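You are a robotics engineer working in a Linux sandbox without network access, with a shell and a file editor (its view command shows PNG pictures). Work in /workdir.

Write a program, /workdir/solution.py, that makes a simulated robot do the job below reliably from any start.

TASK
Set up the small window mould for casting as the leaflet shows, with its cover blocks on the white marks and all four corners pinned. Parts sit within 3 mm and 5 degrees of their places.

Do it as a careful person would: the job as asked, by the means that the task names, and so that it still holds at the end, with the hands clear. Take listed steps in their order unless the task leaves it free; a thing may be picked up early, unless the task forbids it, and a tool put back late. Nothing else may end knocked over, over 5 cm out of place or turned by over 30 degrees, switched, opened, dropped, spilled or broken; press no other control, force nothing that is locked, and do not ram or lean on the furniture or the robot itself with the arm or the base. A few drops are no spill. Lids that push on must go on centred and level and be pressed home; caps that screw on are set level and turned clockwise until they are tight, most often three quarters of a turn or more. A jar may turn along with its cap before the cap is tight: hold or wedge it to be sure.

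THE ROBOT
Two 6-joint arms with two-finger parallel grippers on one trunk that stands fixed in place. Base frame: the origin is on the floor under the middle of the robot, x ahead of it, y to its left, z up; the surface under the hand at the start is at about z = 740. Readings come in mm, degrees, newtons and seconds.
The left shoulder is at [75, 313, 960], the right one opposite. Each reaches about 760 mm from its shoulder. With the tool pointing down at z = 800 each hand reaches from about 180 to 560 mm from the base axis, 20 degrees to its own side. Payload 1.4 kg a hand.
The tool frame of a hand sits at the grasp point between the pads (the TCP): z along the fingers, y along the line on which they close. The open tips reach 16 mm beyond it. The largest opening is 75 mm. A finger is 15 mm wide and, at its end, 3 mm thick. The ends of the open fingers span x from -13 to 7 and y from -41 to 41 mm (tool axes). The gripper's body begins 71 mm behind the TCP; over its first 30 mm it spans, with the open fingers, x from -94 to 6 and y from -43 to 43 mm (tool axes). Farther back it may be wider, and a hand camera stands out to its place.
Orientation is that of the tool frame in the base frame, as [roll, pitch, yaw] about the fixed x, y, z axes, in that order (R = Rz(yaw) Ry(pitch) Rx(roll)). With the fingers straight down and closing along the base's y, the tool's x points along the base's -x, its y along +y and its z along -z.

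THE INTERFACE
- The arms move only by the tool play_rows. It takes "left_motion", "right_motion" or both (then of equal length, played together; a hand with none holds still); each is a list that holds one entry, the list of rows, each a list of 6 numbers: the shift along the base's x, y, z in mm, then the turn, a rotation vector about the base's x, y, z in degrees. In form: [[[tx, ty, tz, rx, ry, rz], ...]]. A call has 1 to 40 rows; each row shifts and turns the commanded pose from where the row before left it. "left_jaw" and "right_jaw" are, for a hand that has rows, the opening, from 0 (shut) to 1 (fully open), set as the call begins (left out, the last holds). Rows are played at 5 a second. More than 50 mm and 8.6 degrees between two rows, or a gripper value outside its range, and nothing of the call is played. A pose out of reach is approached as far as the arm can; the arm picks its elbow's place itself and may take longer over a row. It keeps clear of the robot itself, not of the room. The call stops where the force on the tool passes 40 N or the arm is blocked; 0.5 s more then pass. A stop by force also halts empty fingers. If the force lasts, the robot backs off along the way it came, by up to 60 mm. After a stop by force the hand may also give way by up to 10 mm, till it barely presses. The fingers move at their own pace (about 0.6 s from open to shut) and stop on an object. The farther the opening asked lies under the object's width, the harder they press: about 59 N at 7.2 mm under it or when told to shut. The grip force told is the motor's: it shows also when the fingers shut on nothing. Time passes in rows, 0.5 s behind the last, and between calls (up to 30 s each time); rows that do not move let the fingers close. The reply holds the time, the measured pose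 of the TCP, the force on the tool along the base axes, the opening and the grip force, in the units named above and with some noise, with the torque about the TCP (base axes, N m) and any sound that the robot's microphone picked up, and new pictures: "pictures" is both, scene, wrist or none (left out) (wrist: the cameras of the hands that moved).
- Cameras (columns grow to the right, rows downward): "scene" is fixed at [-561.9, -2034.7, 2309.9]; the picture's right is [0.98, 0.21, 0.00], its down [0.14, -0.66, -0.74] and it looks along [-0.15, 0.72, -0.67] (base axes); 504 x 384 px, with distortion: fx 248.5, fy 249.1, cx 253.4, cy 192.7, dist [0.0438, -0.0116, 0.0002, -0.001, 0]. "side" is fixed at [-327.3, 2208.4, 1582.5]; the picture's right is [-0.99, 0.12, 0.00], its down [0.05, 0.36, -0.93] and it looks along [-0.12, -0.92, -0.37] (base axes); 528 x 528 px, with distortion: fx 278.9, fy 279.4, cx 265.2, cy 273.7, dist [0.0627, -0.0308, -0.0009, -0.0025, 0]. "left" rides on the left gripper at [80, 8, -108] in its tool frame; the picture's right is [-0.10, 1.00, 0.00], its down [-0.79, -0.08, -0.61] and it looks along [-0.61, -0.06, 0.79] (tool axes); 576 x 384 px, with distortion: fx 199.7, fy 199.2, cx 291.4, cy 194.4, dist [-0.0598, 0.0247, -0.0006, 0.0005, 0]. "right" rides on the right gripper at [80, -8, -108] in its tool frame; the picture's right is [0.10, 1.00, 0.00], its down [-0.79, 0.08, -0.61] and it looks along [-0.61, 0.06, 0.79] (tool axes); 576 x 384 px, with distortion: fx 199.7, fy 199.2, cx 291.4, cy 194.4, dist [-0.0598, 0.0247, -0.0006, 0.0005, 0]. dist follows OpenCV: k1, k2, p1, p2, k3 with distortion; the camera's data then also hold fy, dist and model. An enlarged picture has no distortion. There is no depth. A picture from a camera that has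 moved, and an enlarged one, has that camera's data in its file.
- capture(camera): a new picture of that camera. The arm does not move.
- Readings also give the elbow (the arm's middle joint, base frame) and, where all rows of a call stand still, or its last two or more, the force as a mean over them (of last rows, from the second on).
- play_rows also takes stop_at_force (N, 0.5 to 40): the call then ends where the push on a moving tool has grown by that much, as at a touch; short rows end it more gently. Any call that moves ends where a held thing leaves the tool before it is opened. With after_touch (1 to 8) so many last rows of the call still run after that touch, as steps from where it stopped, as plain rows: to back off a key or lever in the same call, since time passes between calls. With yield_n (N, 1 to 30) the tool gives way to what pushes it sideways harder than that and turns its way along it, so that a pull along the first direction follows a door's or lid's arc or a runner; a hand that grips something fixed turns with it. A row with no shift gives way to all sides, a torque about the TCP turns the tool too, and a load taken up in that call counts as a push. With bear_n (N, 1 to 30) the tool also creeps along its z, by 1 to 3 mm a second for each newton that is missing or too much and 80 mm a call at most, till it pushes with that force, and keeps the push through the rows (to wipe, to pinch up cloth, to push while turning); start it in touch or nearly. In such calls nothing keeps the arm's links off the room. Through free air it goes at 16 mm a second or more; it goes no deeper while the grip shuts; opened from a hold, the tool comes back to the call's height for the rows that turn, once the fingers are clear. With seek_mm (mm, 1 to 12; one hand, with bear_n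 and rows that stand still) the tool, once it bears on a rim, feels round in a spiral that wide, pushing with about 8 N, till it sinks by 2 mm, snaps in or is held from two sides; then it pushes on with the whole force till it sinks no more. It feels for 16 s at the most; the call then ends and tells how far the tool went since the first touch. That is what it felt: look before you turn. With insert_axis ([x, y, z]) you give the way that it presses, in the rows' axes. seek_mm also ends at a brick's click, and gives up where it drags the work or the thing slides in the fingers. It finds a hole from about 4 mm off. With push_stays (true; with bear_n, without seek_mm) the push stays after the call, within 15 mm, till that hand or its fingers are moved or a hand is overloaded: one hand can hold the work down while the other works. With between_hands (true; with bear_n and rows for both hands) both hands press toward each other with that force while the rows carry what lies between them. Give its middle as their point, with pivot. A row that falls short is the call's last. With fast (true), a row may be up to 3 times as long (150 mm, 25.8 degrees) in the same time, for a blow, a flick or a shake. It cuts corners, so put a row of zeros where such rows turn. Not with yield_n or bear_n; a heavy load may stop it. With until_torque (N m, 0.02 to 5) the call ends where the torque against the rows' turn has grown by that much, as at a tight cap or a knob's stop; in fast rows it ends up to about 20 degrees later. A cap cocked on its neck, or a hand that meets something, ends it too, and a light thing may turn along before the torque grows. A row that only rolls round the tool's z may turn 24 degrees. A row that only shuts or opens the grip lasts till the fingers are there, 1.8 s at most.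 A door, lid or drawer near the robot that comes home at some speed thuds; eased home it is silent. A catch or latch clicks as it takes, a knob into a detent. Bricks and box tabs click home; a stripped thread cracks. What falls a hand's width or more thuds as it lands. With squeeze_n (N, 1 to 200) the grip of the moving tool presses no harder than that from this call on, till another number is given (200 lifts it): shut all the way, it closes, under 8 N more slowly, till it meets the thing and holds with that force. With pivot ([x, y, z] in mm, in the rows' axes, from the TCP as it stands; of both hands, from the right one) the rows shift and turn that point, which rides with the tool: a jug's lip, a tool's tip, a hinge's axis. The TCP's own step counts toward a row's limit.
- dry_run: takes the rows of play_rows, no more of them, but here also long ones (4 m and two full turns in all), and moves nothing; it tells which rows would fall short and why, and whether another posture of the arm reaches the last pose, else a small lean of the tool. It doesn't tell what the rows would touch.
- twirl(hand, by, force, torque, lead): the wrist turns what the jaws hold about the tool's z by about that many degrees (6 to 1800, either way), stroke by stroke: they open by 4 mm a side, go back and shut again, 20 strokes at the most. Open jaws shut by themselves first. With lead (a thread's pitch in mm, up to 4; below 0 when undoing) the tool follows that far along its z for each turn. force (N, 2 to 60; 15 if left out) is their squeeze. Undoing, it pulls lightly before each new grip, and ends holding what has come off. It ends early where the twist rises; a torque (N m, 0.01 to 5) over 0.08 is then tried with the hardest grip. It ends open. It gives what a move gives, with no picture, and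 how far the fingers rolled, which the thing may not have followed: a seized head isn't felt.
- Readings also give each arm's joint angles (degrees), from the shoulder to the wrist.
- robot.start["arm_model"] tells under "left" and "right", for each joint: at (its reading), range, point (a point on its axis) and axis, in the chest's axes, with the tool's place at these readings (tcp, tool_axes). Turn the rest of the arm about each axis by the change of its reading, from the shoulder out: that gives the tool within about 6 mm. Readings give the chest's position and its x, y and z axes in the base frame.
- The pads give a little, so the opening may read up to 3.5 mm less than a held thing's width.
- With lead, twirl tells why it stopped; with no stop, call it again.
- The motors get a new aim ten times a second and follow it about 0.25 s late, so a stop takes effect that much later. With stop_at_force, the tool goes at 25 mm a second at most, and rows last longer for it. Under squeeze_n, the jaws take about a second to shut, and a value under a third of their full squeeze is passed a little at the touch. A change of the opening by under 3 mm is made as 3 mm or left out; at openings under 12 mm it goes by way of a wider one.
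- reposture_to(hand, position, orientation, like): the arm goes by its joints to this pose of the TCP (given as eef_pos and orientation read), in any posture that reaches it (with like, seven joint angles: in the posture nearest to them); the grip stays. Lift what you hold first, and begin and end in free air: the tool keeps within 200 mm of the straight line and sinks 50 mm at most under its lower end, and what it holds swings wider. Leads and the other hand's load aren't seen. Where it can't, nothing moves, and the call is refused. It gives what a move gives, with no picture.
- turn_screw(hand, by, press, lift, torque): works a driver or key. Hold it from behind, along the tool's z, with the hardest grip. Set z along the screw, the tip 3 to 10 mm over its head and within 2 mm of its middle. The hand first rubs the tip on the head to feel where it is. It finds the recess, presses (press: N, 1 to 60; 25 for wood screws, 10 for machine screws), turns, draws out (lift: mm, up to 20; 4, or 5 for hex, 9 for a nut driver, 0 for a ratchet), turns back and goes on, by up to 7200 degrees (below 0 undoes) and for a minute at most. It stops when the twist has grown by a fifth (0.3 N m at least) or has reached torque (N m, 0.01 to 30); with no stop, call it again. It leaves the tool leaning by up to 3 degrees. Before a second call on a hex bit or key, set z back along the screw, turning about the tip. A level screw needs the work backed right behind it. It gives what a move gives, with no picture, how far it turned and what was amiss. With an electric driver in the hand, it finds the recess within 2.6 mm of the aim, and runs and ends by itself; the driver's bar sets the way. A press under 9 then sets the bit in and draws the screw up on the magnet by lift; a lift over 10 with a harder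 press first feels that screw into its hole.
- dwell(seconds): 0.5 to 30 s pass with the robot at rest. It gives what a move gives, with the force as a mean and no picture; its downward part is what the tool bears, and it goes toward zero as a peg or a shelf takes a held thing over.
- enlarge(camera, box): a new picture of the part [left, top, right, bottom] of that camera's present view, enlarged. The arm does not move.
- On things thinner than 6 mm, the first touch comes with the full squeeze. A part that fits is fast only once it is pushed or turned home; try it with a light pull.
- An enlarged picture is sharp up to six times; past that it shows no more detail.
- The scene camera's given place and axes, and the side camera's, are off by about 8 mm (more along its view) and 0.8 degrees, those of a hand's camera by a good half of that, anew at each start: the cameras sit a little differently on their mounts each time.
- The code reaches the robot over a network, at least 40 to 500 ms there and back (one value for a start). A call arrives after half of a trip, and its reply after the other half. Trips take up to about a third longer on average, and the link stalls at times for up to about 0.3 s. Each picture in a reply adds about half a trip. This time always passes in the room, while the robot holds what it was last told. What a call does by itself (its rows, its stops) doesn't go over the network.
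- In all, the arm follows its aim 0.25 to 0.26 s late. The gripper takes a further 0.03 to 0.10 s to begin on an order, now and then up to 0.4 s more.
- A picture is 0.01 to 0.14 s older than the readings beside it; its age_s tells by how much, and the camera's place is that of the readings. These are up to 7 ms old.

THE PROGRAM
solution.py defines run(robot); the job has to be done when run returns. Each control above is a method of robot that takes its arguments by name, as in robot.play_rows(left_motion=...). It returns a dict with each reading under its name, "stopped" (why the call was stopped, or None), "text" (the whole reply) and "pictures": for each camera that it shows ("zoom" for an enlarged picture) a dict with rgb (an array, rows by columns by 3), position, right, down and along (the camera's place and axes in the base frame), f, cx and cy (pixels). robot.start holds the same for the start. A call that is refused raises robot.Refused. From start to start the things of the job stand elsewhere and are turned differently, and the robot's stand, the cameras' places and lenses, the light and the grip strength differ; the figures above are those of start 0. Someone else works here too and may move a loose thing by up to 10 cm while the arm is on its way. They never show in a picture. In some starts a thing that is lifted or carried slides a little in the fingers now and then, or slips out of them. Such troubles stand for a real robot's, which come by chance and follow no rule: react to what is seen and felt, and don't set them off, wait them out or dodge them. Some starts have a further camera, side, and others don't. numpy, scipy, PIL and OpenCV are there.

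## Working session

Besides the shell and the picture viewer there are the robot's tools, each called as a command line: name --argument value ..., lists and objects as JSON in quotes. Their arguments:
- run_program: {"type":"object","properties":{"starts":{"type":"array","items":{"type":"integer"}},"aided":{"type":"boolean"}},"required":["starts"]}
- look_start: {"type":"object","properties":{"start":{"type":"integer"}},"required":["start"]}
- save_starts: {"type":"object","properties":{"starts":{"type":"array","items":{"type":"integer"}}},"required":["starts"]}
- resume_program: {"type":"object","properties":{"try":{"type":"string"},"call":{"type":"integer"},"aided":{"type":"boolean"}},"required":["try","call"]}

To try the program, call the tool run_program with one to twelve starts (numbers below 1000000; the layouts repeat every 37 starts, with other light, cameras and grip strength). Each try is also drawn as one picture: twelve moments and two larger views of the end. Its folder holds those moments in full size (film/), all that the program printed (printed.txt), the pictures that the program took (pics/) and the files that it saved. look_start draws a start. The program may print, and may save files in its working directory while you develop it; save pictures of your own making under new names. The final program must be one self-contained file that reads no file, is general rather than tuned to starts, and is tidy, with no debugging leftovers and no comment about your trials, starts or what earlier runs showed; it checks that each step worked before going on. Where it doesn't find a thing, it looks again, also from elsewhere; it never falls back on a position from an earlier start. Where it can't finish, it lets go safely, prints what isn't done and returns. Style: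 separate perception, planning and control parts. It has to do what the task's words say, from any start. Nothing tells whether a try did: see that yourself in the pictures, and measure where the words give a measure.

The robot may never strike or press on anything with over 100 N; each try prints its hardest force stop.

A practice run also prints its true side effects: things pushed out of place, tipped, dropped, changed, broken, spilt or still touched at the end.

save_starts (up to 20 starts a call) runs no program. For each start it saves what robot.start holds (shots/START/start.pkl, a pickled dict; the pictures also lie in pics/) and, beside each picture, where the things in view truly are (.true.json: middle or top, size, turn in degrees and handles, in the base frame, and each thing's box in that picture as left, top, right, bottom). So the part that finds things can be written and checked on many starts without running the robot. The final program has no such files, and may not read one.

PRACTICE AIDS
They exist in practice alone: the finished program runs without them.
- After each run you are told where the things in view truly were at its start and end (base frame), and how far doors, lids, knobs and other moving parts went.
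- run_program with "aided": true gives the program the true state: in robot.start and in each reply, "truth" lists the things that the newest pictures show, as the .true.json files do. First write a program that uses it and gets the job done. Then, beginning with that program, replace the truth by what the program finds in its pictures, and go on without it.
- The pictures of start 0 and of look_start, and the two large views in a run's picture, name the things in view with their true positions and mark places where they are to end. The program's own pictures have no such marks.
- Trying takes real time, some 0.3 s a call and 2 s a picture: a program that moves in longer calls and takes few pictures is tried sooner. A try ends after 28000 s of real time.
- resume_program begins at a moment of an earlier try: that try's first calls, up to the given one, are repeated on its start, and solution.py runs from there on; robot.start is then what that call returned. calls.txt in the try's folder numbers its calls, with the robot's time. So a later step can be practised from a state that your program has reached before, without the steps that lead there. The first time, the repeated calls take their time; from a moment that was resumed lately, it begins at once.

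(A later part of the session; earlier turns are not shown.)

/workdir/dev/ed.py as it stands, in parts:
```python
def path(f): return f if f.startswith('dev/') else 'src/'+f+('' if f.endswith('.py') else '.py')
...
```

run_program --starts '[730722,600873,486889,71415,830741,160674,727170,856860,609308,358486,118702,56318]'

```text
start 730722: the program ran to its end; ended at 3280 s after 1009 calls; force stops 0; side effects: none; picture: runs/052_start730722/film.png
truly, at the start (base frame, mm): cover block middle [618.0, -193.0, 748.0], turned -95.0 degrees; cover block middle [444.0, -530.0, 748.0], turned 78.0 degrees; cover block middle [613.0, -255.0, 748.0], turned -131.0 degrees; cover block middle [664.0, -394.0, 748.0], turned -108.0 degrees; short grille bar middle [324.0, -249.0, 762.0], turned -8.0 degrees; short grille bar middle [319.0, -287.0, 762.0], turned -8.0 degrees; short grille bar middle [314.0, -324.0, 762.0], turned -8.0 degrees; short grille bar middle [309.0, -362.0, 762.0], turned -8.0 degrees; ribbed rod middle [303.0, -400.0, 759.0], turned -8.0 degrees; ribbed rod middle [298.0, -437.0, 759.0], turned -8.0 degrees; core frame middle [654.0, 12.0, 749.0], turned -93.0 degrees; long mould wall middle [386.0, 351.0, 765.0], turned 2.0 degrees; long mould wall middle [471.0, 474.0, 765.0], turned 16.0 degrees; short mould wall middle [352.0, 222.0, 767.0], turned 2.0 degrees; short mould wall middle [369.0, 291.0, 767.0], turned 1.0 degrees; corner pin middle [649.0, 359.0, 749.0], turned 23.0 degrees
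truly, at the end (base frame, mm): short grille bar middle [380.0, 65.0, 770.0], turned 0.0 degrees; short grille bar middle [378.0, 22.0, 770.0], turned 0.0 degrees; short grille bar middle [381.0, -22.0, 770.0], turned 0.0 degrees; short grille bar middle [380.0, -66.0, 770.0], turned 0.0 degrees; ribbed rod middle [289.0, -1.0, 758.0], turned 90.0 degrees; ribbed rod middle [473.0, 0.0, 758.0], turned 90.0 degrees; core frame middle [379.0, 0.0, 786.0], turned -90.0 degrees; long mould wall middle [254.0, 0.0, 770.0], turned 90.0 degrees; long mould wall middle [507.0, -1.0, 770.0], turned -90.0 degrees; short mould wall middle [380.0, -164.0, 772.0], turned -180.0 degrees; short mould wall middle [379.0, 162.0, 772.0], turned 0.0 degrees; corner pin middle [508.0, -165.0, 791.0], turned 102.0 degrees; corner pin middle [253.0, -165.0, 791.0], turned 21.0 degrees; corner pin middle [252.0, 164.0, 791.0], turned -27.0 degrees; corner pin middle [507.0, 163.0, 791.0], turned -30.0 degrees; bar rest middle [311.0, -343.0, 751.0], turned -98.0 degrees
a cover block has slid too far in the fingers
a ribbed rod is off its place
the left arm stopped: stopped in row 9 (left hand): the held thing left the tool; the commanded pose is now the measured one
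the left arm stopped: stopped in row 8 (left hand): the held thing left the tool; the commanded pose is now the measured one
the left arm stopped: stopped in row 11 (left hand): the held thing left the tool; the commanded pose is now the measured one

start 600873: the program ran to its end; ended at 2663 s after 907 calls; force stops 0; side effects: none; picture: runs/052_start600873/film.png
truly, at the start (base frame, mm): cover block middle [538.0, -63.0, 748.0], turned 149.0 degrees; cover block middle [494.0, -223.0, 748.0], turned 154.0 degrees; cover block middle [563.0, -200.0, 748.0], turned 141.0 degrees; cover block middle [433.0, -173.0, 748.0], turned 180.0 degrees; short grille bar middle [258.0, -126.0, 762.0], turned 3.0 degrees; short grille bar middle [260.0, -164.0, 762.0], turned 3.0 degrees; short grille bar middle [262.0, -202.0, 762.0], turned 3.0 degrees; short grille bar middle [264.0, -240.0, 762.0], turned 3.0 degrees; ribbed rod middle [267.0, -278.0, 759.0], turned 3.0 degrees; ribbed rod middle [269.0, -315.0, 759.0], turned 3.0 degrees; core frame middle [586.0, 95.0, 749.0], turned -84.0 degrees; long mould wall middle [345.0, 458.0, 765.0], turned 0.0 degrees; long mould wall middle [334.0, 608.0, 765.0], turned 41.0 degrees; short mould wall middle [306.0, 335.0, 767.0], turned 4.0 degrees; short mould wall middle [304.0, 395.0, 767.0], turned -3.0 degrees; corner pin middle [529.0, 250.0, 749.0], turned -94.0 degrees
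truly, at the end (base frame, mm): cover block middle [424.0, 199.0, 753.0], turned 89.0 degrees; cover block middle [238.0, 0.0, 753.0], turned 90.0 degrees; cover block middle [237.0, 200.0, 753.0], turned -90.0 degrees; short grille bar middle [328.0, 34.0, 770.0], turned 0.0 degrees; short grille bar middle [330.0, 166.0, 770.0], turned 0.0 degrees; short grille bar middle [331.0, 78.0, 770.0], turned 0.0 degrees; short grille bar middle [330.0, 121.0, 770.0], turned 0.0 degrees; ribbed rod middle [237.0, 101.0, 758.0], turned 90.0 degrees; core frame middle [330.0, 100.0, 786.0], turned -90.0 degrees; long mould wall middle [203.0, 100.0, 770.0], turned 90.0 degrees; long mould wall middle [456.0, 100.0, 770.0], turned -90.0 degrees; short mould wall middle [329.0, 263.0, 772.0], turned 0.0 degrees; short mould wall middle [329.0, -63.0, 772.0], turned 180.0 degrees; corner pin middle [457.0, 264.0, 791.0], turned 8.0 degrees; corner pin middle [202.0, -64.0, 791.0], turned -35.0 degrees; corner pin middle [457.0, -64.0, 791.0], turned -6.0 degrees
a long wall is not where it was

start 486889: the program ran to its end; ended at 2605 s after 878 calls; force stops 0; side effects: none; picture: runs/052_start486889/film.png
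truly, at the start (base frame, mm): cover block middle [467.0, -396.0, 748.0], turned -103.0 degrees; cover block middle [636.0, -180.0, 748.0], turned -24.0 degrees; cover block middle [411.0, -499.0, 748.0], turned 17.0 degrees; cover block middle [550.0, -547.0, 748.0], turned 29.0 degrees; short grille bar middle [262.0, -248.0, 762.0], turned 3.0 degrees; short grille bar middle [265.0, -286.0, 762.0], turned 3.0 degrees; short grille bar middle [267.0, -324.0, 762.0], turned 3.0 degrees; short grille bar middle [269.0, -362.0, 762.0], turned 3.0 degrees; ribbed rod middle [272.0, -400.0, 759.0], turned 3.0 degrees; ribbed rod middle [274.0, -438.0, 759.0], turned 3.0 degrees; core frame middle [571.0, -35.0, 749.0], turned -89.0 degrees; long mould wall middle [380.0, 391.0, 765.0], turned 4.0 degrees; long mould wall middle [496.0, 480.0, 765.0], turned -10.0 degrees; short mould wall middle [318.0, 222.0, 767.0], turned 1.0 degrees; short mould wall middle [321.0, 316.0, 767.0], turned 6.0 degrees; corner pin middle [657.0, 371.0, 749.0], turned -146.0 degrees
truly, at the end (base frame, mm): cover block middle [237.0, 99.0, 753.0], turned -90.0 degrees; cover block middle [238.0, -100.0, 753.0], turned 90.0 degrees; cover block middle [422.0, 100.0, 753.0], turned 90.0 degrees; short grille bar middle [328.0, 22.0, 770.0], turned 0.0 degrees; short grille bar middle [330.0, -22.0, 770.0], turned 0.0 degrees; short grille bar middle [330.0, 66.0, 770.0], turned 0.0 degrees; short grille bar middle [330.0, -67.0, 770.0], turned 0.0 degrees; ribbed rod middle [422.0, 1.0, 758.0], turned 90.0 degrees; ribbed rod middle [237.0, 1.0, 758.0], turned 90.0 degrees; core frame middle [329.0, 0.0, 786.0], turned -90.0 degrees; long mould wall middle [203.0, -1.0, 770.0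], turned 90.0 degrees; long mould wall middle [456.0, 0.0, 770.0], turned -90.0 degrees; short mould wall middle [329.0, -164.0, 772.0], turned -180.0 degrees; short mould wall middle [329.0, 163.0, 772.0], turned 0.0 degrees; corner pin middle [458.0, 164.0, 791.0], turned 19.0 degrees; corner pin middle [202.0, -165.0, 791.0], turned -22.0 degrees
a short wall is off its place
a short wall is off its place

start 71415: the program ran to its end; ended at 3689 s after 1265 calls; force stops 0; side effects: none; picture: runs/052_start71415/film.png
truly, at the start (base frame, mm): cover block middle [576.0, -174.0, 748.0], turned -133.0 degrees; cover block middle [773.0, -132.0, 748.0], turned -149.0 degrees; cover block middle [520.0, -176.0, 748.0], turned 90.0 degrees; cover block middle [573.0, -77.0, 748.0], turned 122.0 degrees; short grille bar middle [364.0, -125.0, 762.0], turned -7.0 degrees; short grille bar middle [359.0, -163.0, 762.0], turned -7.0 degrees; short grille bar middle [355.0, -200.0, 762.0], turned -7.0 degrees; short grille bar middle [351.0, -238.0, 762.0], turned -7.0 degrees; ribbed rod middle [346.0, -276.0, 759.0], turned -7.0 degrees; ribbed rod middle [342.0, -314.0, 759.0], turned -7.0 degrees; core frame middle [638.0, 94.0, 749.0], turned -84.0 degrees; long mould wall middle [487.0, 460.0, 765.0], turned 5.0 degrees; long mould wall middle [395.0, 518.0, 765.0], turned 0.0 degrees; short mould wall middle [375.0, 327.0, 767.0], turned 0.0 degrees; short mould wall middle [376.0, 396.0, 767.0], turned -1.0 degrees; corner pin middle [361.0, 598.0, 749.0], turned 165.0 degrees
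truly, at the end (base frame, mm): cover block middle [289.0, 200.0, 753.0], turned -90.0 degrees; short grille bar middle [379.0, 34.0, 770.0], turned 0.0 degrees; short grille bar middle [378.0, 166.0, 770.0], turned 0.0 degrees; short grille bar middle [379.0, 121.0, 770.0], turned 0.0 degrees; short grille bar middle [379.0, 77.0, 770.0], turned 0.0 degrees; ribbed rod middle [473.0, 99.0, 758.0], turned -90.0 degrees; core frame middle [379.0, 100.0, 786.0], turned -90.0 degrees; long mould wall middle [507.0, 99.0, 770.0], turned -90.0 degrees; long mould wall middle [254.0, 99.0, 770.0], turned 90.0 degrees; short mould wall middle [380.0, -63.0, 772.0], turned -180.0 degrees; short mould wall middle [380.0, 262.0, 772.0], turned 0.0 degrees; corner pin middle [253.0, 263.0, 791.0], turned 0.0 degrees; corner pin middle [507.0, 263.0, 791.0], turned -10.0 degrees; bar rest middle [353.0, -220.0, 751.0], turned -97.0 degrees
a cover block is not where it was
the left arm stopped: stopped in row 7 (left hand): the held thing left the tool; the commanded pose is now the measured one
a long wall is off its place

start 830741: the program ran to its end; ended at 4214 s after 1421 calls; force stops 0; side effects: none; picture: runs/052_start830741/film.png
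truly, at the start (base frame, mm): cover block middle [526.0, -207.0, 748.0], turned -90.0 degrees; cover block middle [627.0, -203.0, 748.0], turned -29.0 degrees; cover block middle [574.0, -135.0, 748.0], turned -8.0 degrees; cover block middle [582.0, -375.0, 748.0], turned 132.0 degrees; short grille bar middle [364.0, -160.0, 762.0], turned -8.0 degrees; short grille bar middle [359.0, -197.0, 762.0], turned -8.0 degrees; short grille bar middle [354.0, -235.0, 762.0], turned -8.0 degrees; short grille bar middle [348.0, -273.0, 762.0], turned -8.0 degrees; ribbed rod middle [343.0, -310.0, 759.0], turned -8.0 degrees; ribbed rod middle [338.0, -348.0, 759.0], turned -8.0 degrees; core frame middle [635.0, 100.0, 749.0], turned -90.0 degrees; long mould wall middle [395.0, 458.0, 765.0], turned 0.0 degrees; long mould wall middle [363.0, 548.0, 765.0], turned -11.0 degrees; short mould wall middle [367.0, 334.0, 767.0], turned -5.0 degrees; short mould wall middle [329.0, 398.0, 767.0], turned 4.0 degrees; corner pin middle [583.0, 250.0, 749.0], turned -55.0 degrees
truly, at the end (base frame, mm): cover block middle [288.0, 2.0, 753.0], turned 90.0 degrees; cover block middle [288.0, 201.0, 753.0], turned -90.0 degrees; short grille bar middle [380.0, 122.0, 770.0], turned 0.0 degrees; short grille bar middle [379.0, 166.0, 770.0], turned 0.0 degrees; short grille bar middle [380.0, 34.0, 770.0], turned 0.0 degrees; short grille bar middle [380.0, 78.0, 770.0], turned 0.0 degrees; ribbed rod middle [287.0, 100.0, 758.0], turned 90.0 degrees; ribbed rod middle [472.0, 98.0, 758.0], turned -90.0 degrees; core frame middle [379.0, 100.0, 786.0], turned -90.0 degrees; long mould wall middle [254.0, 100.0, 770.0], turned 90.0 degrees; long mould wall middle [506.0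, 99.0, 770.0], turned -90.0 degrees; short mould wall middle [380.0, 264.0, 772.0], turned 0.0 degrees; short mould wall middle [381.0, -62.0, 772.0], turned 180.0 degrees; corner pin middle [508.0, -64.0, 791.0], turned 2.0 degrees; corner pin middle [253.0, -63.0, 791.0], turned 59.0 degrees; corner pin middle [507.0, 264.0, 791.0], turned -25.0 degrees
a cover block has slid too far in the fingers
a cover block is not where it was
the left arm stopped: stopped in row 5 (left hand): the held thing left the tool; the commanded pose is now the measured one
no cover block can be taken to its place
a ribbed rod is not where it was
a grille bar is off its place
the left arm stopped: stopped in row 6 (left hand): the held thing left the tool; the commanded pose is now the measured one
a short wall is off its place
a short wall is off its place
the left arm stopped: stopped in row 8 (left hand): the held thing left the tool; the commanded pose is now the measured one
the left arm stopped: stopped in row 7 (left hand): the held thing left the tool; the commanded pose is now the measured one

start 160674: the program ran to its end; ended at 3544 s after 1259 calls; force stops 1, the hardest at 40 N; side effects: none; picture: runs/052_start160674/film.png
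truly, at the start (base frame, mm): cover block middle [531.0, -278.0, 748.0], turned 170.0 degrees; cover block middle [662.0, -12.0, 748.0], turned 97.0 degrees; cover block middle [201.0, -364.0, 748.0], turned 84.0 degrees; cover block middle [529.0, -200.0, 748.0], turned 178.0 degrees; short grille bar middle [329.0, -96.0, 762.0], turned 0.0 degrees; short grille bar middle [329.0, -134.0, 762.0], turned 0.0 degrees; short grille bar middle [330.0, -172.0, 762.0], turned 0.0 degrees; short grille bar middle [330.0, -210.0, 762.0], turned 0.0 degrees; ribbed rod middle [330.0, -248.0, 759.0], turned 0.0 degrees; ribbed rod middle [330.0, -286.0, 759.0], turned 0.0 degrees; core frame middle [603.0, 163.0, 749.0], turned -85.0 degrees; long mould wall middle [333.0, 511.0, 765.0], turned -2.0 degrees; long mould wall middle [345.0, 568.0, 765.0], turned 0.0 degrees; short mould wall middle [297.0, 385.0, 767.0], turned 6.0 degrees; short mould wall middle [321.0, 445.0, 767.0], turned 1.0 degrees; corner pin middle [302.0, 655.0, 749.0], turned 27.0 degrees
truly, at the end (base frame, mm): cover block middle [424.0, 250.0, 753.0], turned -90.0 degrees; cover block middle [422.0, 49.0, 753.0], turned 90.0 degrees; short grille bar middle [331.0, 85.0, 770.0], turned 0.0 degrees; short grille bar middle [330.0, 216.0, 770.0], turned 0.0 degrees; short grille bar middle [329.0, 171.0, 770.0], turned 0.0 degrees; short grille bar middle [332.0, 128.0, 770.0], turned 0.0 degrees; ribbed rod middle [423.0, 150.0, 758.0], turned -90.0 degrees; core frame middle [329.0, 150.0, 786.0], turned -90.0 degrees; long mould wall middle [204.0, 150.0, 770.0], turned 90.0 degrees; long mould wall middle [456.0, 150.0, 770.0], turned -90.0 degrees; short mould wall middle [330.0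, -14.0, 772.0], turned -180.0 degrees; short mould wall middle [329.0, 314.0, 772.0], turned 0.0 degrees; corner pin middle [458.0, 315.0, 791.0], turned 48.0 degrees; corner pin middle [457.0, -14.0, 791.0], turned 15.0 degrees; pin block middle [540.0, 415.0, 757.0], turned -90.0 degrees; bar rest middle [330.0, -189.0, 751.0], turned -90.0 degrees
a cover block is off its place
a grille bar is off its place
the left arm stopped: stopped in row 17 (left hand): the held thing left the tool; the commanded pose is now the measured one
the left arm stopped: stopped in row 16 (left hand): the held thing left the tool; the commanded pose is now the measured one
the right arm stopped: it does not get any farther
the left arm stopped: stopped in row 12 (left hand): the held thing left the tool; the commanded pose is now the measured one
the left arm stopped: stopped in row 9 (left hand): the force on the tool passed its limit at 40 N (the readings are from after the stop); the commanded pose is now the measured one

start 727170: the program ran to its end; ended at 3281 s after 1109 calls; force stops 0; side effects: none; picture: runs/052_start727170/film.png
truly, at the start (base frame, mm): cover block middle [618.0, -193.0, 748.0], turned -95.0 degrees; cover block middle [444.0, -530.0, 748.0], turned 78.0 degrees; cover block middle [613.0, -255.0, 748.0], turned -131.0 degrees; cover block middle [664.0, -394.0, 748.0], turned -108.0 degrees; short grille bar middle [324.0, -249.0, 762.0], turned -8.0 degrees; short grille bar middle [319.0, -287.0, 762.0], turned -8.0 degrees; short grille bar middle [314.0, -324.0, 762.0], turned -8.0 degrees; short grille bar middle [309.0, -362.0, 762.0], turned -8.0 degrees; ribbed rod middle [303.0, -400.0, 759.0], turned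 -8.0 degrees; ribbed rod middle [298.0, -437.0, 759.0], turned -8.0 degrees; core frame middle [654.0, 12.0, 749.0], turned -93.0 degrees; long mould wall middle [386.0, 351.0, 765.0], turned 2.0 degrees; long mould wall middle [471.0, 474.0, 765.0], turned 16.0 degrees; short mould wall middle [352.0, 222.0, 767.0], turned 2.0 degrees; short mould wall middle [369.0, 291.0, 767.0], turned 1.0 degrees; corner pin middle [649.0, 359.0, 749.0], turned 23.0 degrees
truly, at the end (base frame, mm): cover block middle [286.0, -100.0, 753.0], turned 89.0 degrees; short grille bar middle [379.0, 66.0, 770.0], turned 0.0 degrees; short grille bar middle [380.0, -66.0, 770.0], turned 0.0 degrees; short grille bar middle [379.0, 22.0, 770.0], turned 0.0 degrees; short grille bar middle [379.0, -22.0, 770.0], turned 0.0 degrees; ribbed rod middle [287.0, -1.0, 758.0], turned 89.0 degrees; ribbed rod middle [471.0, -1.0, 758.0], turned 89.0 degrees; core frame middle [379.0, 1.0, 786.0], turned -90.0 degrees; long mould wall middle [253.0, -1.0, 770.0], turned 90.0 degrees; long mould wall middle [506.0, 0.0, 770.0], turned -90.0 degrees; short mould wall middle [379.0, 163.0, 772.0], turned 0.0 degrees; short mould wall middle [380.0, -163.0, 772.0], turned 180.0 degrees; corner pin middle [252.0, 163.0, 791.0], turned -72.0 degrees; corner pin middle [252.0, -164.0, 791.0], turned 66.0 degrees; corner pin middle [507.0, 164.0, 791.0], turned -7.0 degrees; bar rest middle [311.0, -342.0, 751.0], turned -98.0 degrees
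the left arm stopped: stopped in row 14 (left hand): the held thing left the tool; the commanded pose is now the measured one
a short wall is off its place

start 856860: the program ran to its end; ended at 3012 s after 1029 calls; force stops 0; side effects: none; picture: runs/052_start856860/film.png
truly, at the start (base frame, mm): cover block middle [557.0, -194.0, 748.0], turned -14.0 degrees; cover block middle [534.0, -384.0, 748.0], turned -26.0 degrees; cover block middle [584.0, -247.0, 748.0], turned 165.0 degrees; cover block middle [462.0, -480.0, 748.0], turned 103.0 degrees; short grille bar middle [294.0, -266.0, 762.0], turned 0.0 degrees; short grille bar middle [294.0, -304.0, 762.0], turned 0.0 degrees; short grille bar middle [294.0, -342.0, 762.0], turned 0.0 degrees; short grille bar middle [294.0, -380.0, 762.0], turned 0.0 degrees; ribbed rod middle [293.0, -418.0, 759.0], turned 0.0 degrees; ribbed rod middle [293.0, -456.0, 759.0], turned 0.0 degrees; core frame middle [605.0, -29.0, 749.0], turned -88.0 degrees; long mould wall middle [331.0, 351.0, 765.0], turned 0.0 degrees; long mould wall middle [317.0, 431.0, 765.0], turned -9.0 degrees; short mould wall middle [309.0, 231.0, 767.0], turned -1.0 degrees; short mould wall middle [320.0, 304.0, 767.0], turned 1.0 degrees; corner pin middle [617.0, 161.0, 749.0], turned 5.0 degrees
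truly, at the end (base frame, mm): cover block middle [237.0, -99.0, 753.0], turned 90.0 degrees; short grille bar middle [329.0, -65.0, 770.0], turned 0.0 degrees; short grille bar middle [328.0, 66.0, 770.0], turned 0.0 degrees; short grille bar middle [328.0, -22.0, 770.0], turned 0.0 degrees; short grille bar middle [331.0, 22.0, 770.0], turned 0.0 degrees; ribbed rod middle [237.0, -1.0, 758.0], turned 90.0 degrees; core frame middle [330.0, -1.0, 786.0], turned -90.0 degrees; long mould wall middle [456.0, 1.0, 770.0], turned -90.0 degrees; long mould wall middle [204.0, -1.0, 770.0], turned 90.0 degrees; short mould wall middle [330.0, -163.0, 772.0], turned 180.0 degrees; short mould wall middle [330.0, 164.0, 772.0], turned 0.0 degrees; corner pin middle [458.0, -164.0, 791.0], turned -35.0 degrees; corner pin middle [202.0, -164.0, 791.0], turned -122.0 degrees; bar rest middle [293.0, -359.0, 751.0], turned -90.0 degrees; pin block middle [529.0, 266.0, 757.0], turned -93.0 degrees
a ribbed rod is off its place
a grille bar is off its place
the right arm stopped: stopped in row 17 (right hand): the held thing left the tool; the commanded pose is now the measured one
the left arm stopped: stopped in row 14 (left hand): the held thing left the tool; the commanded pose is now the measured one

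start 609308: the program ran to its end; ended at 3633 s after 1191 calls; force stops 0; side effects: none; picture: runs/052_start609308/film.png
truly, at the start (base frame, mm): cover block middle [668.0, -323.0, 748.0], turned 117.0 degrees; cover block middle [495.0, -521.0, 748.0], turned 17.0 degrees; cover block middle [624.0, -515.0, 748.0], turned -178.0 degrees; short grille bar middle [318.0, -230.0, 762.0], turned 9.0 degrees; short grille bar middle [324.0, -267.0, 762.0], turned 9.0 degrees; short grille bar middle [330.0, -305.0, 762.0], turned 9.0 degrees; short grille bar middle [337.0, -342.0, 762.0], turned 9.0 degrees; ribbed rod middle [343.0, -380.0, 759.0], turned 9.0 degrees; ribbed rod middle [349.0, -417.0, 759.0], turned 9.0 degrees; core frame middle [708.0, -17.0, 749.0], turned 90.0 degrees; long mould wall middle [427.0, 346.0, 765.0], turned 1.0 degrees; long mould wall middle [411.0, 530.0, 765.0], turned 29.0 degrees; short mould wall middle [396.0, 247.0, 767.0], turned -1.0 degrees; short mould wall middle [420.0, 298.0, 767.0], turned 0.0 degrees; corner pin middle [728.0, 306.0, 749.0], turned -48.0 degrees; corner pin middle [640.0, 146.0, 749.0], turned 33.0 degrees
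truly, at the end (base frame, mm): short grille bar middle [430.0, 66.0, 770.0], turned 0.0 degrees; short grille bar middle [430.0, 22.0, 770.0], turned 0.0 degrees; short grille bar middle [430.0, -22.0, 770.0], turned 0.0 degrees; short grille bar middle [429.0, -66.0, 770.0], turned 0.0 degrees; core frame middle [430.0, 1.0, 786.0], turned 90.0 degrees; long mould wall middle [556.0, 0.0, 770.0], turned -90.0 degrees; long mould wall middle [304.0, 0.0, 770.0], turned 90.0 degrees; short mould wall middle [429.0, -163.0, 772.0], turned 180.0 degrees; short mould wall middle [431.0, 164.0, 772.0], turned 0.0 degrees; corner pin middle [557.0, -164.0, 791.0], turned 51.0 degrees; corner pin middle [301.0, -164.0, 791.0], turned -67.0 degrees; bar rest middle [334.0, -324.0, 751.0], turned -81.0 degrees
the left hand finds no free way
a corner pin is not where it was
a corner pin is not where it was
a corner pin is not where it was

start 358486: the program ran to its end; ended at 2972 s after 989 calls; force stops 0; side effects: none; picture: runs/052_start358486/film.png
truly, at the start (base frame, mm): cover block middle [538.0, -63.0, 748.0], turned 149.0 degrees; cover block middle [494.0, -223.0, 748.0], turned 154.0 degrees; cover block middle [563.0, -200.0, 748.0], turned 141.0 degrees; cover block middle [433.0, -173.0, 748.0], turned 180.0 degrees; short grille bar middle [258.0, -126.0, 762.0], turned 3.0 degrees; short grille bar middle [260.0, -164.0, 762.0], turned 3.0 degrees; short grille bar middle [262.0, -202.0, 762.0], turned 3.0 degrees; short grille bar middle [264.0, -240.0, 762.0], turned 3.0 degrees; ribbed rod middle [267.0, -278.0, 759.0], turned 3.0 degrees; ribbed rod middle [269.0, -315.0, 759.0], turned 3.0 degrees; core frame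 middle [586.0, 95.0, 749.0], turned -84.0 degrees; long mould wall middle [345.0, 458.0, 765.0], turned 0.0 degrees; long mould wall middle [334.0, 608.0, 765.0], turned 41.0 degrees; short mould wall middle [306.0, 335.0, 767.0], turned 4.0 degrees; short mould wall middle [304.0, 395.0, 767.0], turned -3.0 degrees; corner pin middle [529.0, 250.0, 749.0], turned -94.0 degrees
truly, at the end (base frame, mm): cover block middle [237.0, 0.0, 753.0], turned 89.0 degrees; cover block middle [239.0, 200.0, 753.0], turned 89.0 degrees; short grille bar middle [330.0, 34.0, 770.0], turned 0.0 degrees; short grille bar middle [330.0, 166.0, 770.0], turned 0.0 degrees; short grille bar middle [329.0, 122.0, 770.0], turned 0.0 degrees; short grille bar middle [329.0, 78.0, 770.0], turned 0.0 degrees; ribbed rod middle [238.0, 100.0, 758.0], turned 89.0 degrees; ribbed rod middle [423.0, 101.0, 758.0], turned 89.0 degrees; core frame middle [330.0, 100.0, 786.0], turned -90.0 degrees; long mould wall middle [203.0, 101.0, 770.0], turned 90.0 degrees; long mould wall middle [456.0, 101.0, 770.0], turned -90.0 degrees; short mould wall middle [330.0, 264.0, 772.0], turned 0.0 degrees; short mould wall middle [329.0, -63.0, 772.0], turned 179.0 degrees; corner pin middle [202.0, -63.0, 791.0], turned -61.0 degrees; corner pin middle [202.0, 264.0, 791.0], turned -55.0 degrees; corner pin middle [457.0, 265.0, 791.0], turned 4.0 degrees
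the left arm stopped: stopped in row 13 (left hand): the held thing left the tool; the commanded pose is now the measured one
a corner pin is not where it was

start 118702: the program ran to its end; ended at 3630 s after 1253 calls; force stops 0; side effects: none; picture: runs/052_start118702/film.png
truly, at the start (base frame, mm): cover block middle [467.0, -396.0, 748.0], turned -103.0 degrees; cover block middle [636.0, -180.0, 748.0], turned -24.0 degrees; cover block middle [411.0, -499.0, 748.0], turned 17.0 degrees; cover block middle [550.0, -547.0, 748.0], turned 29.0 degrees; short grille bar middle [262.0, -248.0, 762.0], turned 3.0 degrees; short grille bar middle [265.0, -286.0, 762.0], turned 3.0 degrees; short grille bar middle [267.0, -324.0, 762.0], turned 3.0 degrees; short grille bar middle [269.0, -362.0, 762.0], turned 3.0 degrees; ribbed rod middle [272.0, -400.0, 759.0], turned 3.0 degrees; ribbed rod middle [274.0, -438.0, 759.0], turned 3.0 degrees; core frame middle [571.0, -35.0, 749.0], turned -89.0 degrees; long mould wall middle [380.0, 391.0, 765.0], turned 4.0 degrees; long mould wall middle [496.0, 480.0, 765.0], turned -10.0 degrees; short mould wall middle [318.0, 222.0, 767.0], turned 1.0 degrees; short mould wall middle [321.0, 316.0, 767.0], turned 6.0 degrees; corner pin middle [657.0, 371.0, 749.0], turned -146.0 degrees
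truly, at the end (base frame, mm): cover block middle [237.0, 100.0, 753.0], turned -90.0 degrees; cover block middle [237.0, -99.0, 753.0], turned 90.0 degrees; cover block middle [422.0, 101.0, 753.0], turned 90.0 degrees; short grille bar middle [329.0, 66.0, 770.0], turned 0.0 degrees; short grille bar middle [328.0, 22.0, 770.0], turned 0.0 degrees; short grille bar middle [330.0, -66.0, 770.0], turned 0.0 degrees; short grille bar middle [330.0, -22.0, 770.0], turned 0.0 degrees; ribbed rod middle [422.0, 0.0, 758.0], turned 90.0 degrees; ribbed rod middle [237.0, -1.0, 758.0], turned 90.0 degrees; core frame middle [329.0, 0.0, 786.0], turned -90.0 degrees; long mould wall middle [203.0, -1.0, 770.0], turned 90.0 degrees; long mould wall middle [457.0, -1.0, 770.0], turned -90.0 degrees; short mould wall middle [329.0, 162.0, 772.0], turned 0.0 degrees; short mould wall middle [329.0, -163.0, 772.0], turned -180.0 degrees; corner pin middle [457.0, 163.0, 791.0], turned -28.0 degrees; corner pin middle [201.0, -164.0, 791.0], turned -2.0 degrees
a ribbed rod is off its place
the left arm stopped: its fingers are empty
the left arm stopped: stopped in row 24 (left hand): the held thing left the tool; the commanded pose is now the measured one
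a short wall is not where it was
the right arm stopped: stopped in row 20 (right hand): the held thing left the tool; the commanded pose is now the measured one
a corner pin is not where it was

start 56318: the program ran to its end; ended at 3660 s after 1121 calls; force stops 0; side effects: none; picture: runs/052_start56318/film.png
truly, at the start (base frame, mm): cover block middle [485.0, -122.0, 748.0], turned 110.0 degrees; cover block middle [570.0, -195.0, 748.0], turned 128.0 degrees; cover block middle [574.0, -122.0, 748.0], turned -166.0 degrees; cover block middle [563.0, -251.0, 748.0], turned -121.0 degrees; short grille bar middle [318.0, -146.0, 762.0], turned 4.0 degrees; short grille bar middle [320.0, -183.0, 762.0], turned 4.0 degrees; short grille bar middle [323.0, -221.0, 762.0], turned 4.0 degrees; short grille bar middle [326.0, -259.0, 762.0], turned 4.0 degrees; ribbed rod middle [329.0, -297.0, 759.0], turned 4.0 degrees; ribbed rod middle [331.0, -335.0, 759.0], turned 4.0 degrees; core frame middle [704.0, 59.0, 749.0], turned -88.0 degrees; long mould wall middle [455.0, 462.0, 765.0], turned 3.0 degrees; long mould wall middle [474.0, 531.0, 765.0], turned 179.0 degrees; short mould wall middle [398.0, 354.0, 767.0], turned 0.0 degrees; short mould wall middle [439.0, 408.0, 767.0], turned 1.0 degrees; corner pin middle [720.0, 219.0, 749.0], turned -4.0 degrees
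truly, at the end (base frame, mm): cover block middle [338.0, 0.0, 753.0], turned 90.0 degrees; cover block middle [338.0, 200.0, 753.0], turned -90.0 degrees; short grille bar middle [430.0, 34.0, 770.0], turned 0.0 degrees; short grille bar middle [431.0, 78.0, 770.0], turned 0.0 degrees; short grille bar middle [430.0, 122.0, 770.0], turned 0.0 degrees; short grille bar middle [431.0, 167.0, 770.0], turned 0.0 degrees; ribbed rod middle [521.0, 98.0, 758.0], turned 90.0 degrees; ribbed rod middle [338.0, 100.0, 758.0], turned 90.0 degrees; core frame middle [429.0, 101.0, 786.0], turned -90.0 degrees; long mould wall middle [556.0, 100.0, 770.0], turned -90.0 degrees; long mould wall middle [303.0, 101.0, 770.0], turned 90.0 degrees; short mould wall middle [431.0, -63.0, 772.0], turned -180.0 degrees; short mould wall middle [430.0, 262.0, 772.0], turned 0.0 degrees; corner pin middle [302.0, 264.0, 791.0], turned -28.0 degrees; corner pin middle [558.0, -63.0, 791.0], turned 61.0 degrees; corner pin middle [557.0, 263.0, 791.0], turned -158.0 degrees
the left arm stopped: stopped in row 6 (left hand): the held thing left the tool; the commanded pose is now the measured one
a ribbed rod is off its place
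a short wall is off its place
a corner pin is not where it was
```

```bash
cd /workdir && ls runs/052_start730722 runs/052_start730722/film && ls runs/052_start730722/pics | tail -8 && python -c "
from PIL import Image; import glob
for f in sorted(glob.glob('runs/052_start730722/film/*'))[-3:]+['runs/052_start730722/film.png']:
    if f.endswith('png') or f.endswith('jpg'): print(f,Image.open(f).size)"
```

```text
runs/052_start730722:
calls.txt
film
film.png
pics
printed.txt
solution.py

runs/052_start730722/film:
00_0s.png
01_66s.png
02_164s.png
03_302s.png
04_479s.png
05_746s.png
06_1141s.png
07_1409s.png
08_1746s.png
09_2154s.png
10_2941s.png
11_3280s.png
985_left.json
985_left.png
986_zoom.json
986_zoom.png
990_left.json
990_left.png
991_zoom.json
991_zoom.png
runs/052_start730722/film/09_2154s.png (640, 400)
runs/052_start730722/film/10_2941s.png (640, 400)
runs/052_start730722/film/11_3280s.png (640, 400)
runs/052_start730722/film.png (1280, 1000)
```

View /workdir/runs/052_start609308/film.png

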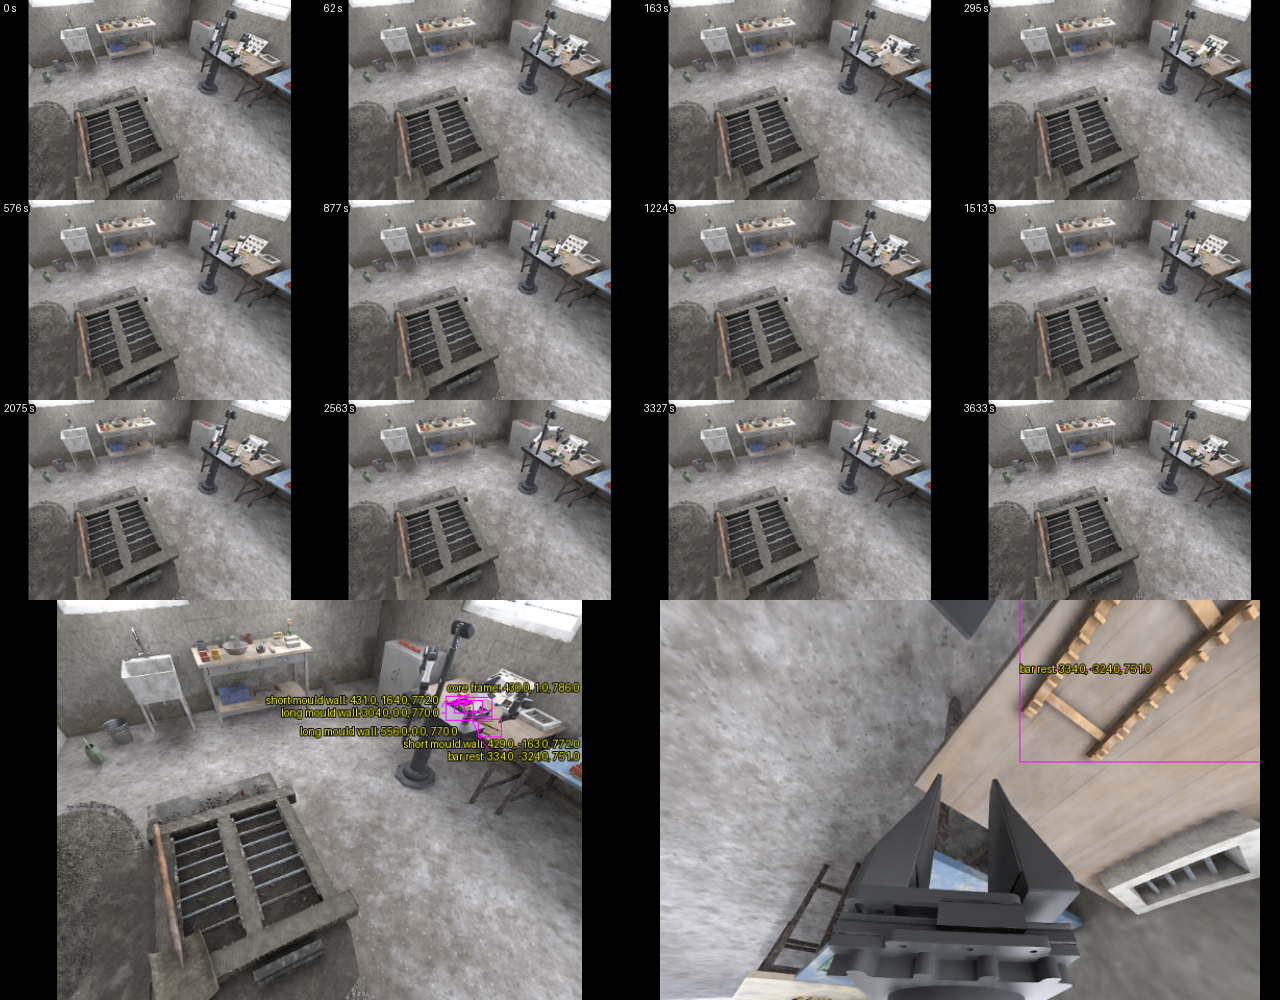

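```bash
cd /workdir && ls runs/052_start730722/pics | wc -l && ls runs/052_start730722/pics | sort -n | tail -12 | tr '\n' ' '; cat > dev/endpics.py <<'EOF'
import sys,glob,os,cv2,numpy as np
run=sys.argv[1]; back=int(sys.argv[2]) if len(sys.argv)>2 else 1
tiles=[]
for d in sorted(glob.glob(f'runs/{run}_*')):
    fs=sorted((f for f in glob.glob(d+'/pics/*.png') if 'zoom' not in f),key=lambda f:int(os.path.basename(f).split('_')[0]))
    im=cv2.imread(fs[-back])[:300,60:520]; im=cv2.resize(im,None,fx=1.4,fy=1.4,interpolation=cv2.INTER_CUBIC)
    cv2.putText(im,d.split('start')[1]+' '+os.path.basename(fs[-back]),(4,16),0,0.55,(0,0,255),2); tiles.append(im)
while len(tiles)%3: tiles.append(0*tiles[0])
cv2.imwrite('pics/ends.png',np.vstack([np.hstack(tiles[i:i+3]) for i in range(0,len(tiles),3)]))
EOF
python dev/endpics.py 052
```

```text
644
1062_left.json 1062_left.png 1063_zoom.json 1063_zoom.png 1065_right.json 1065_right.png 1066_zoom.json 1066_zoom.png 1079_left.json 1079_left.png 1080_zoom.json 1080_zoom.png 
```

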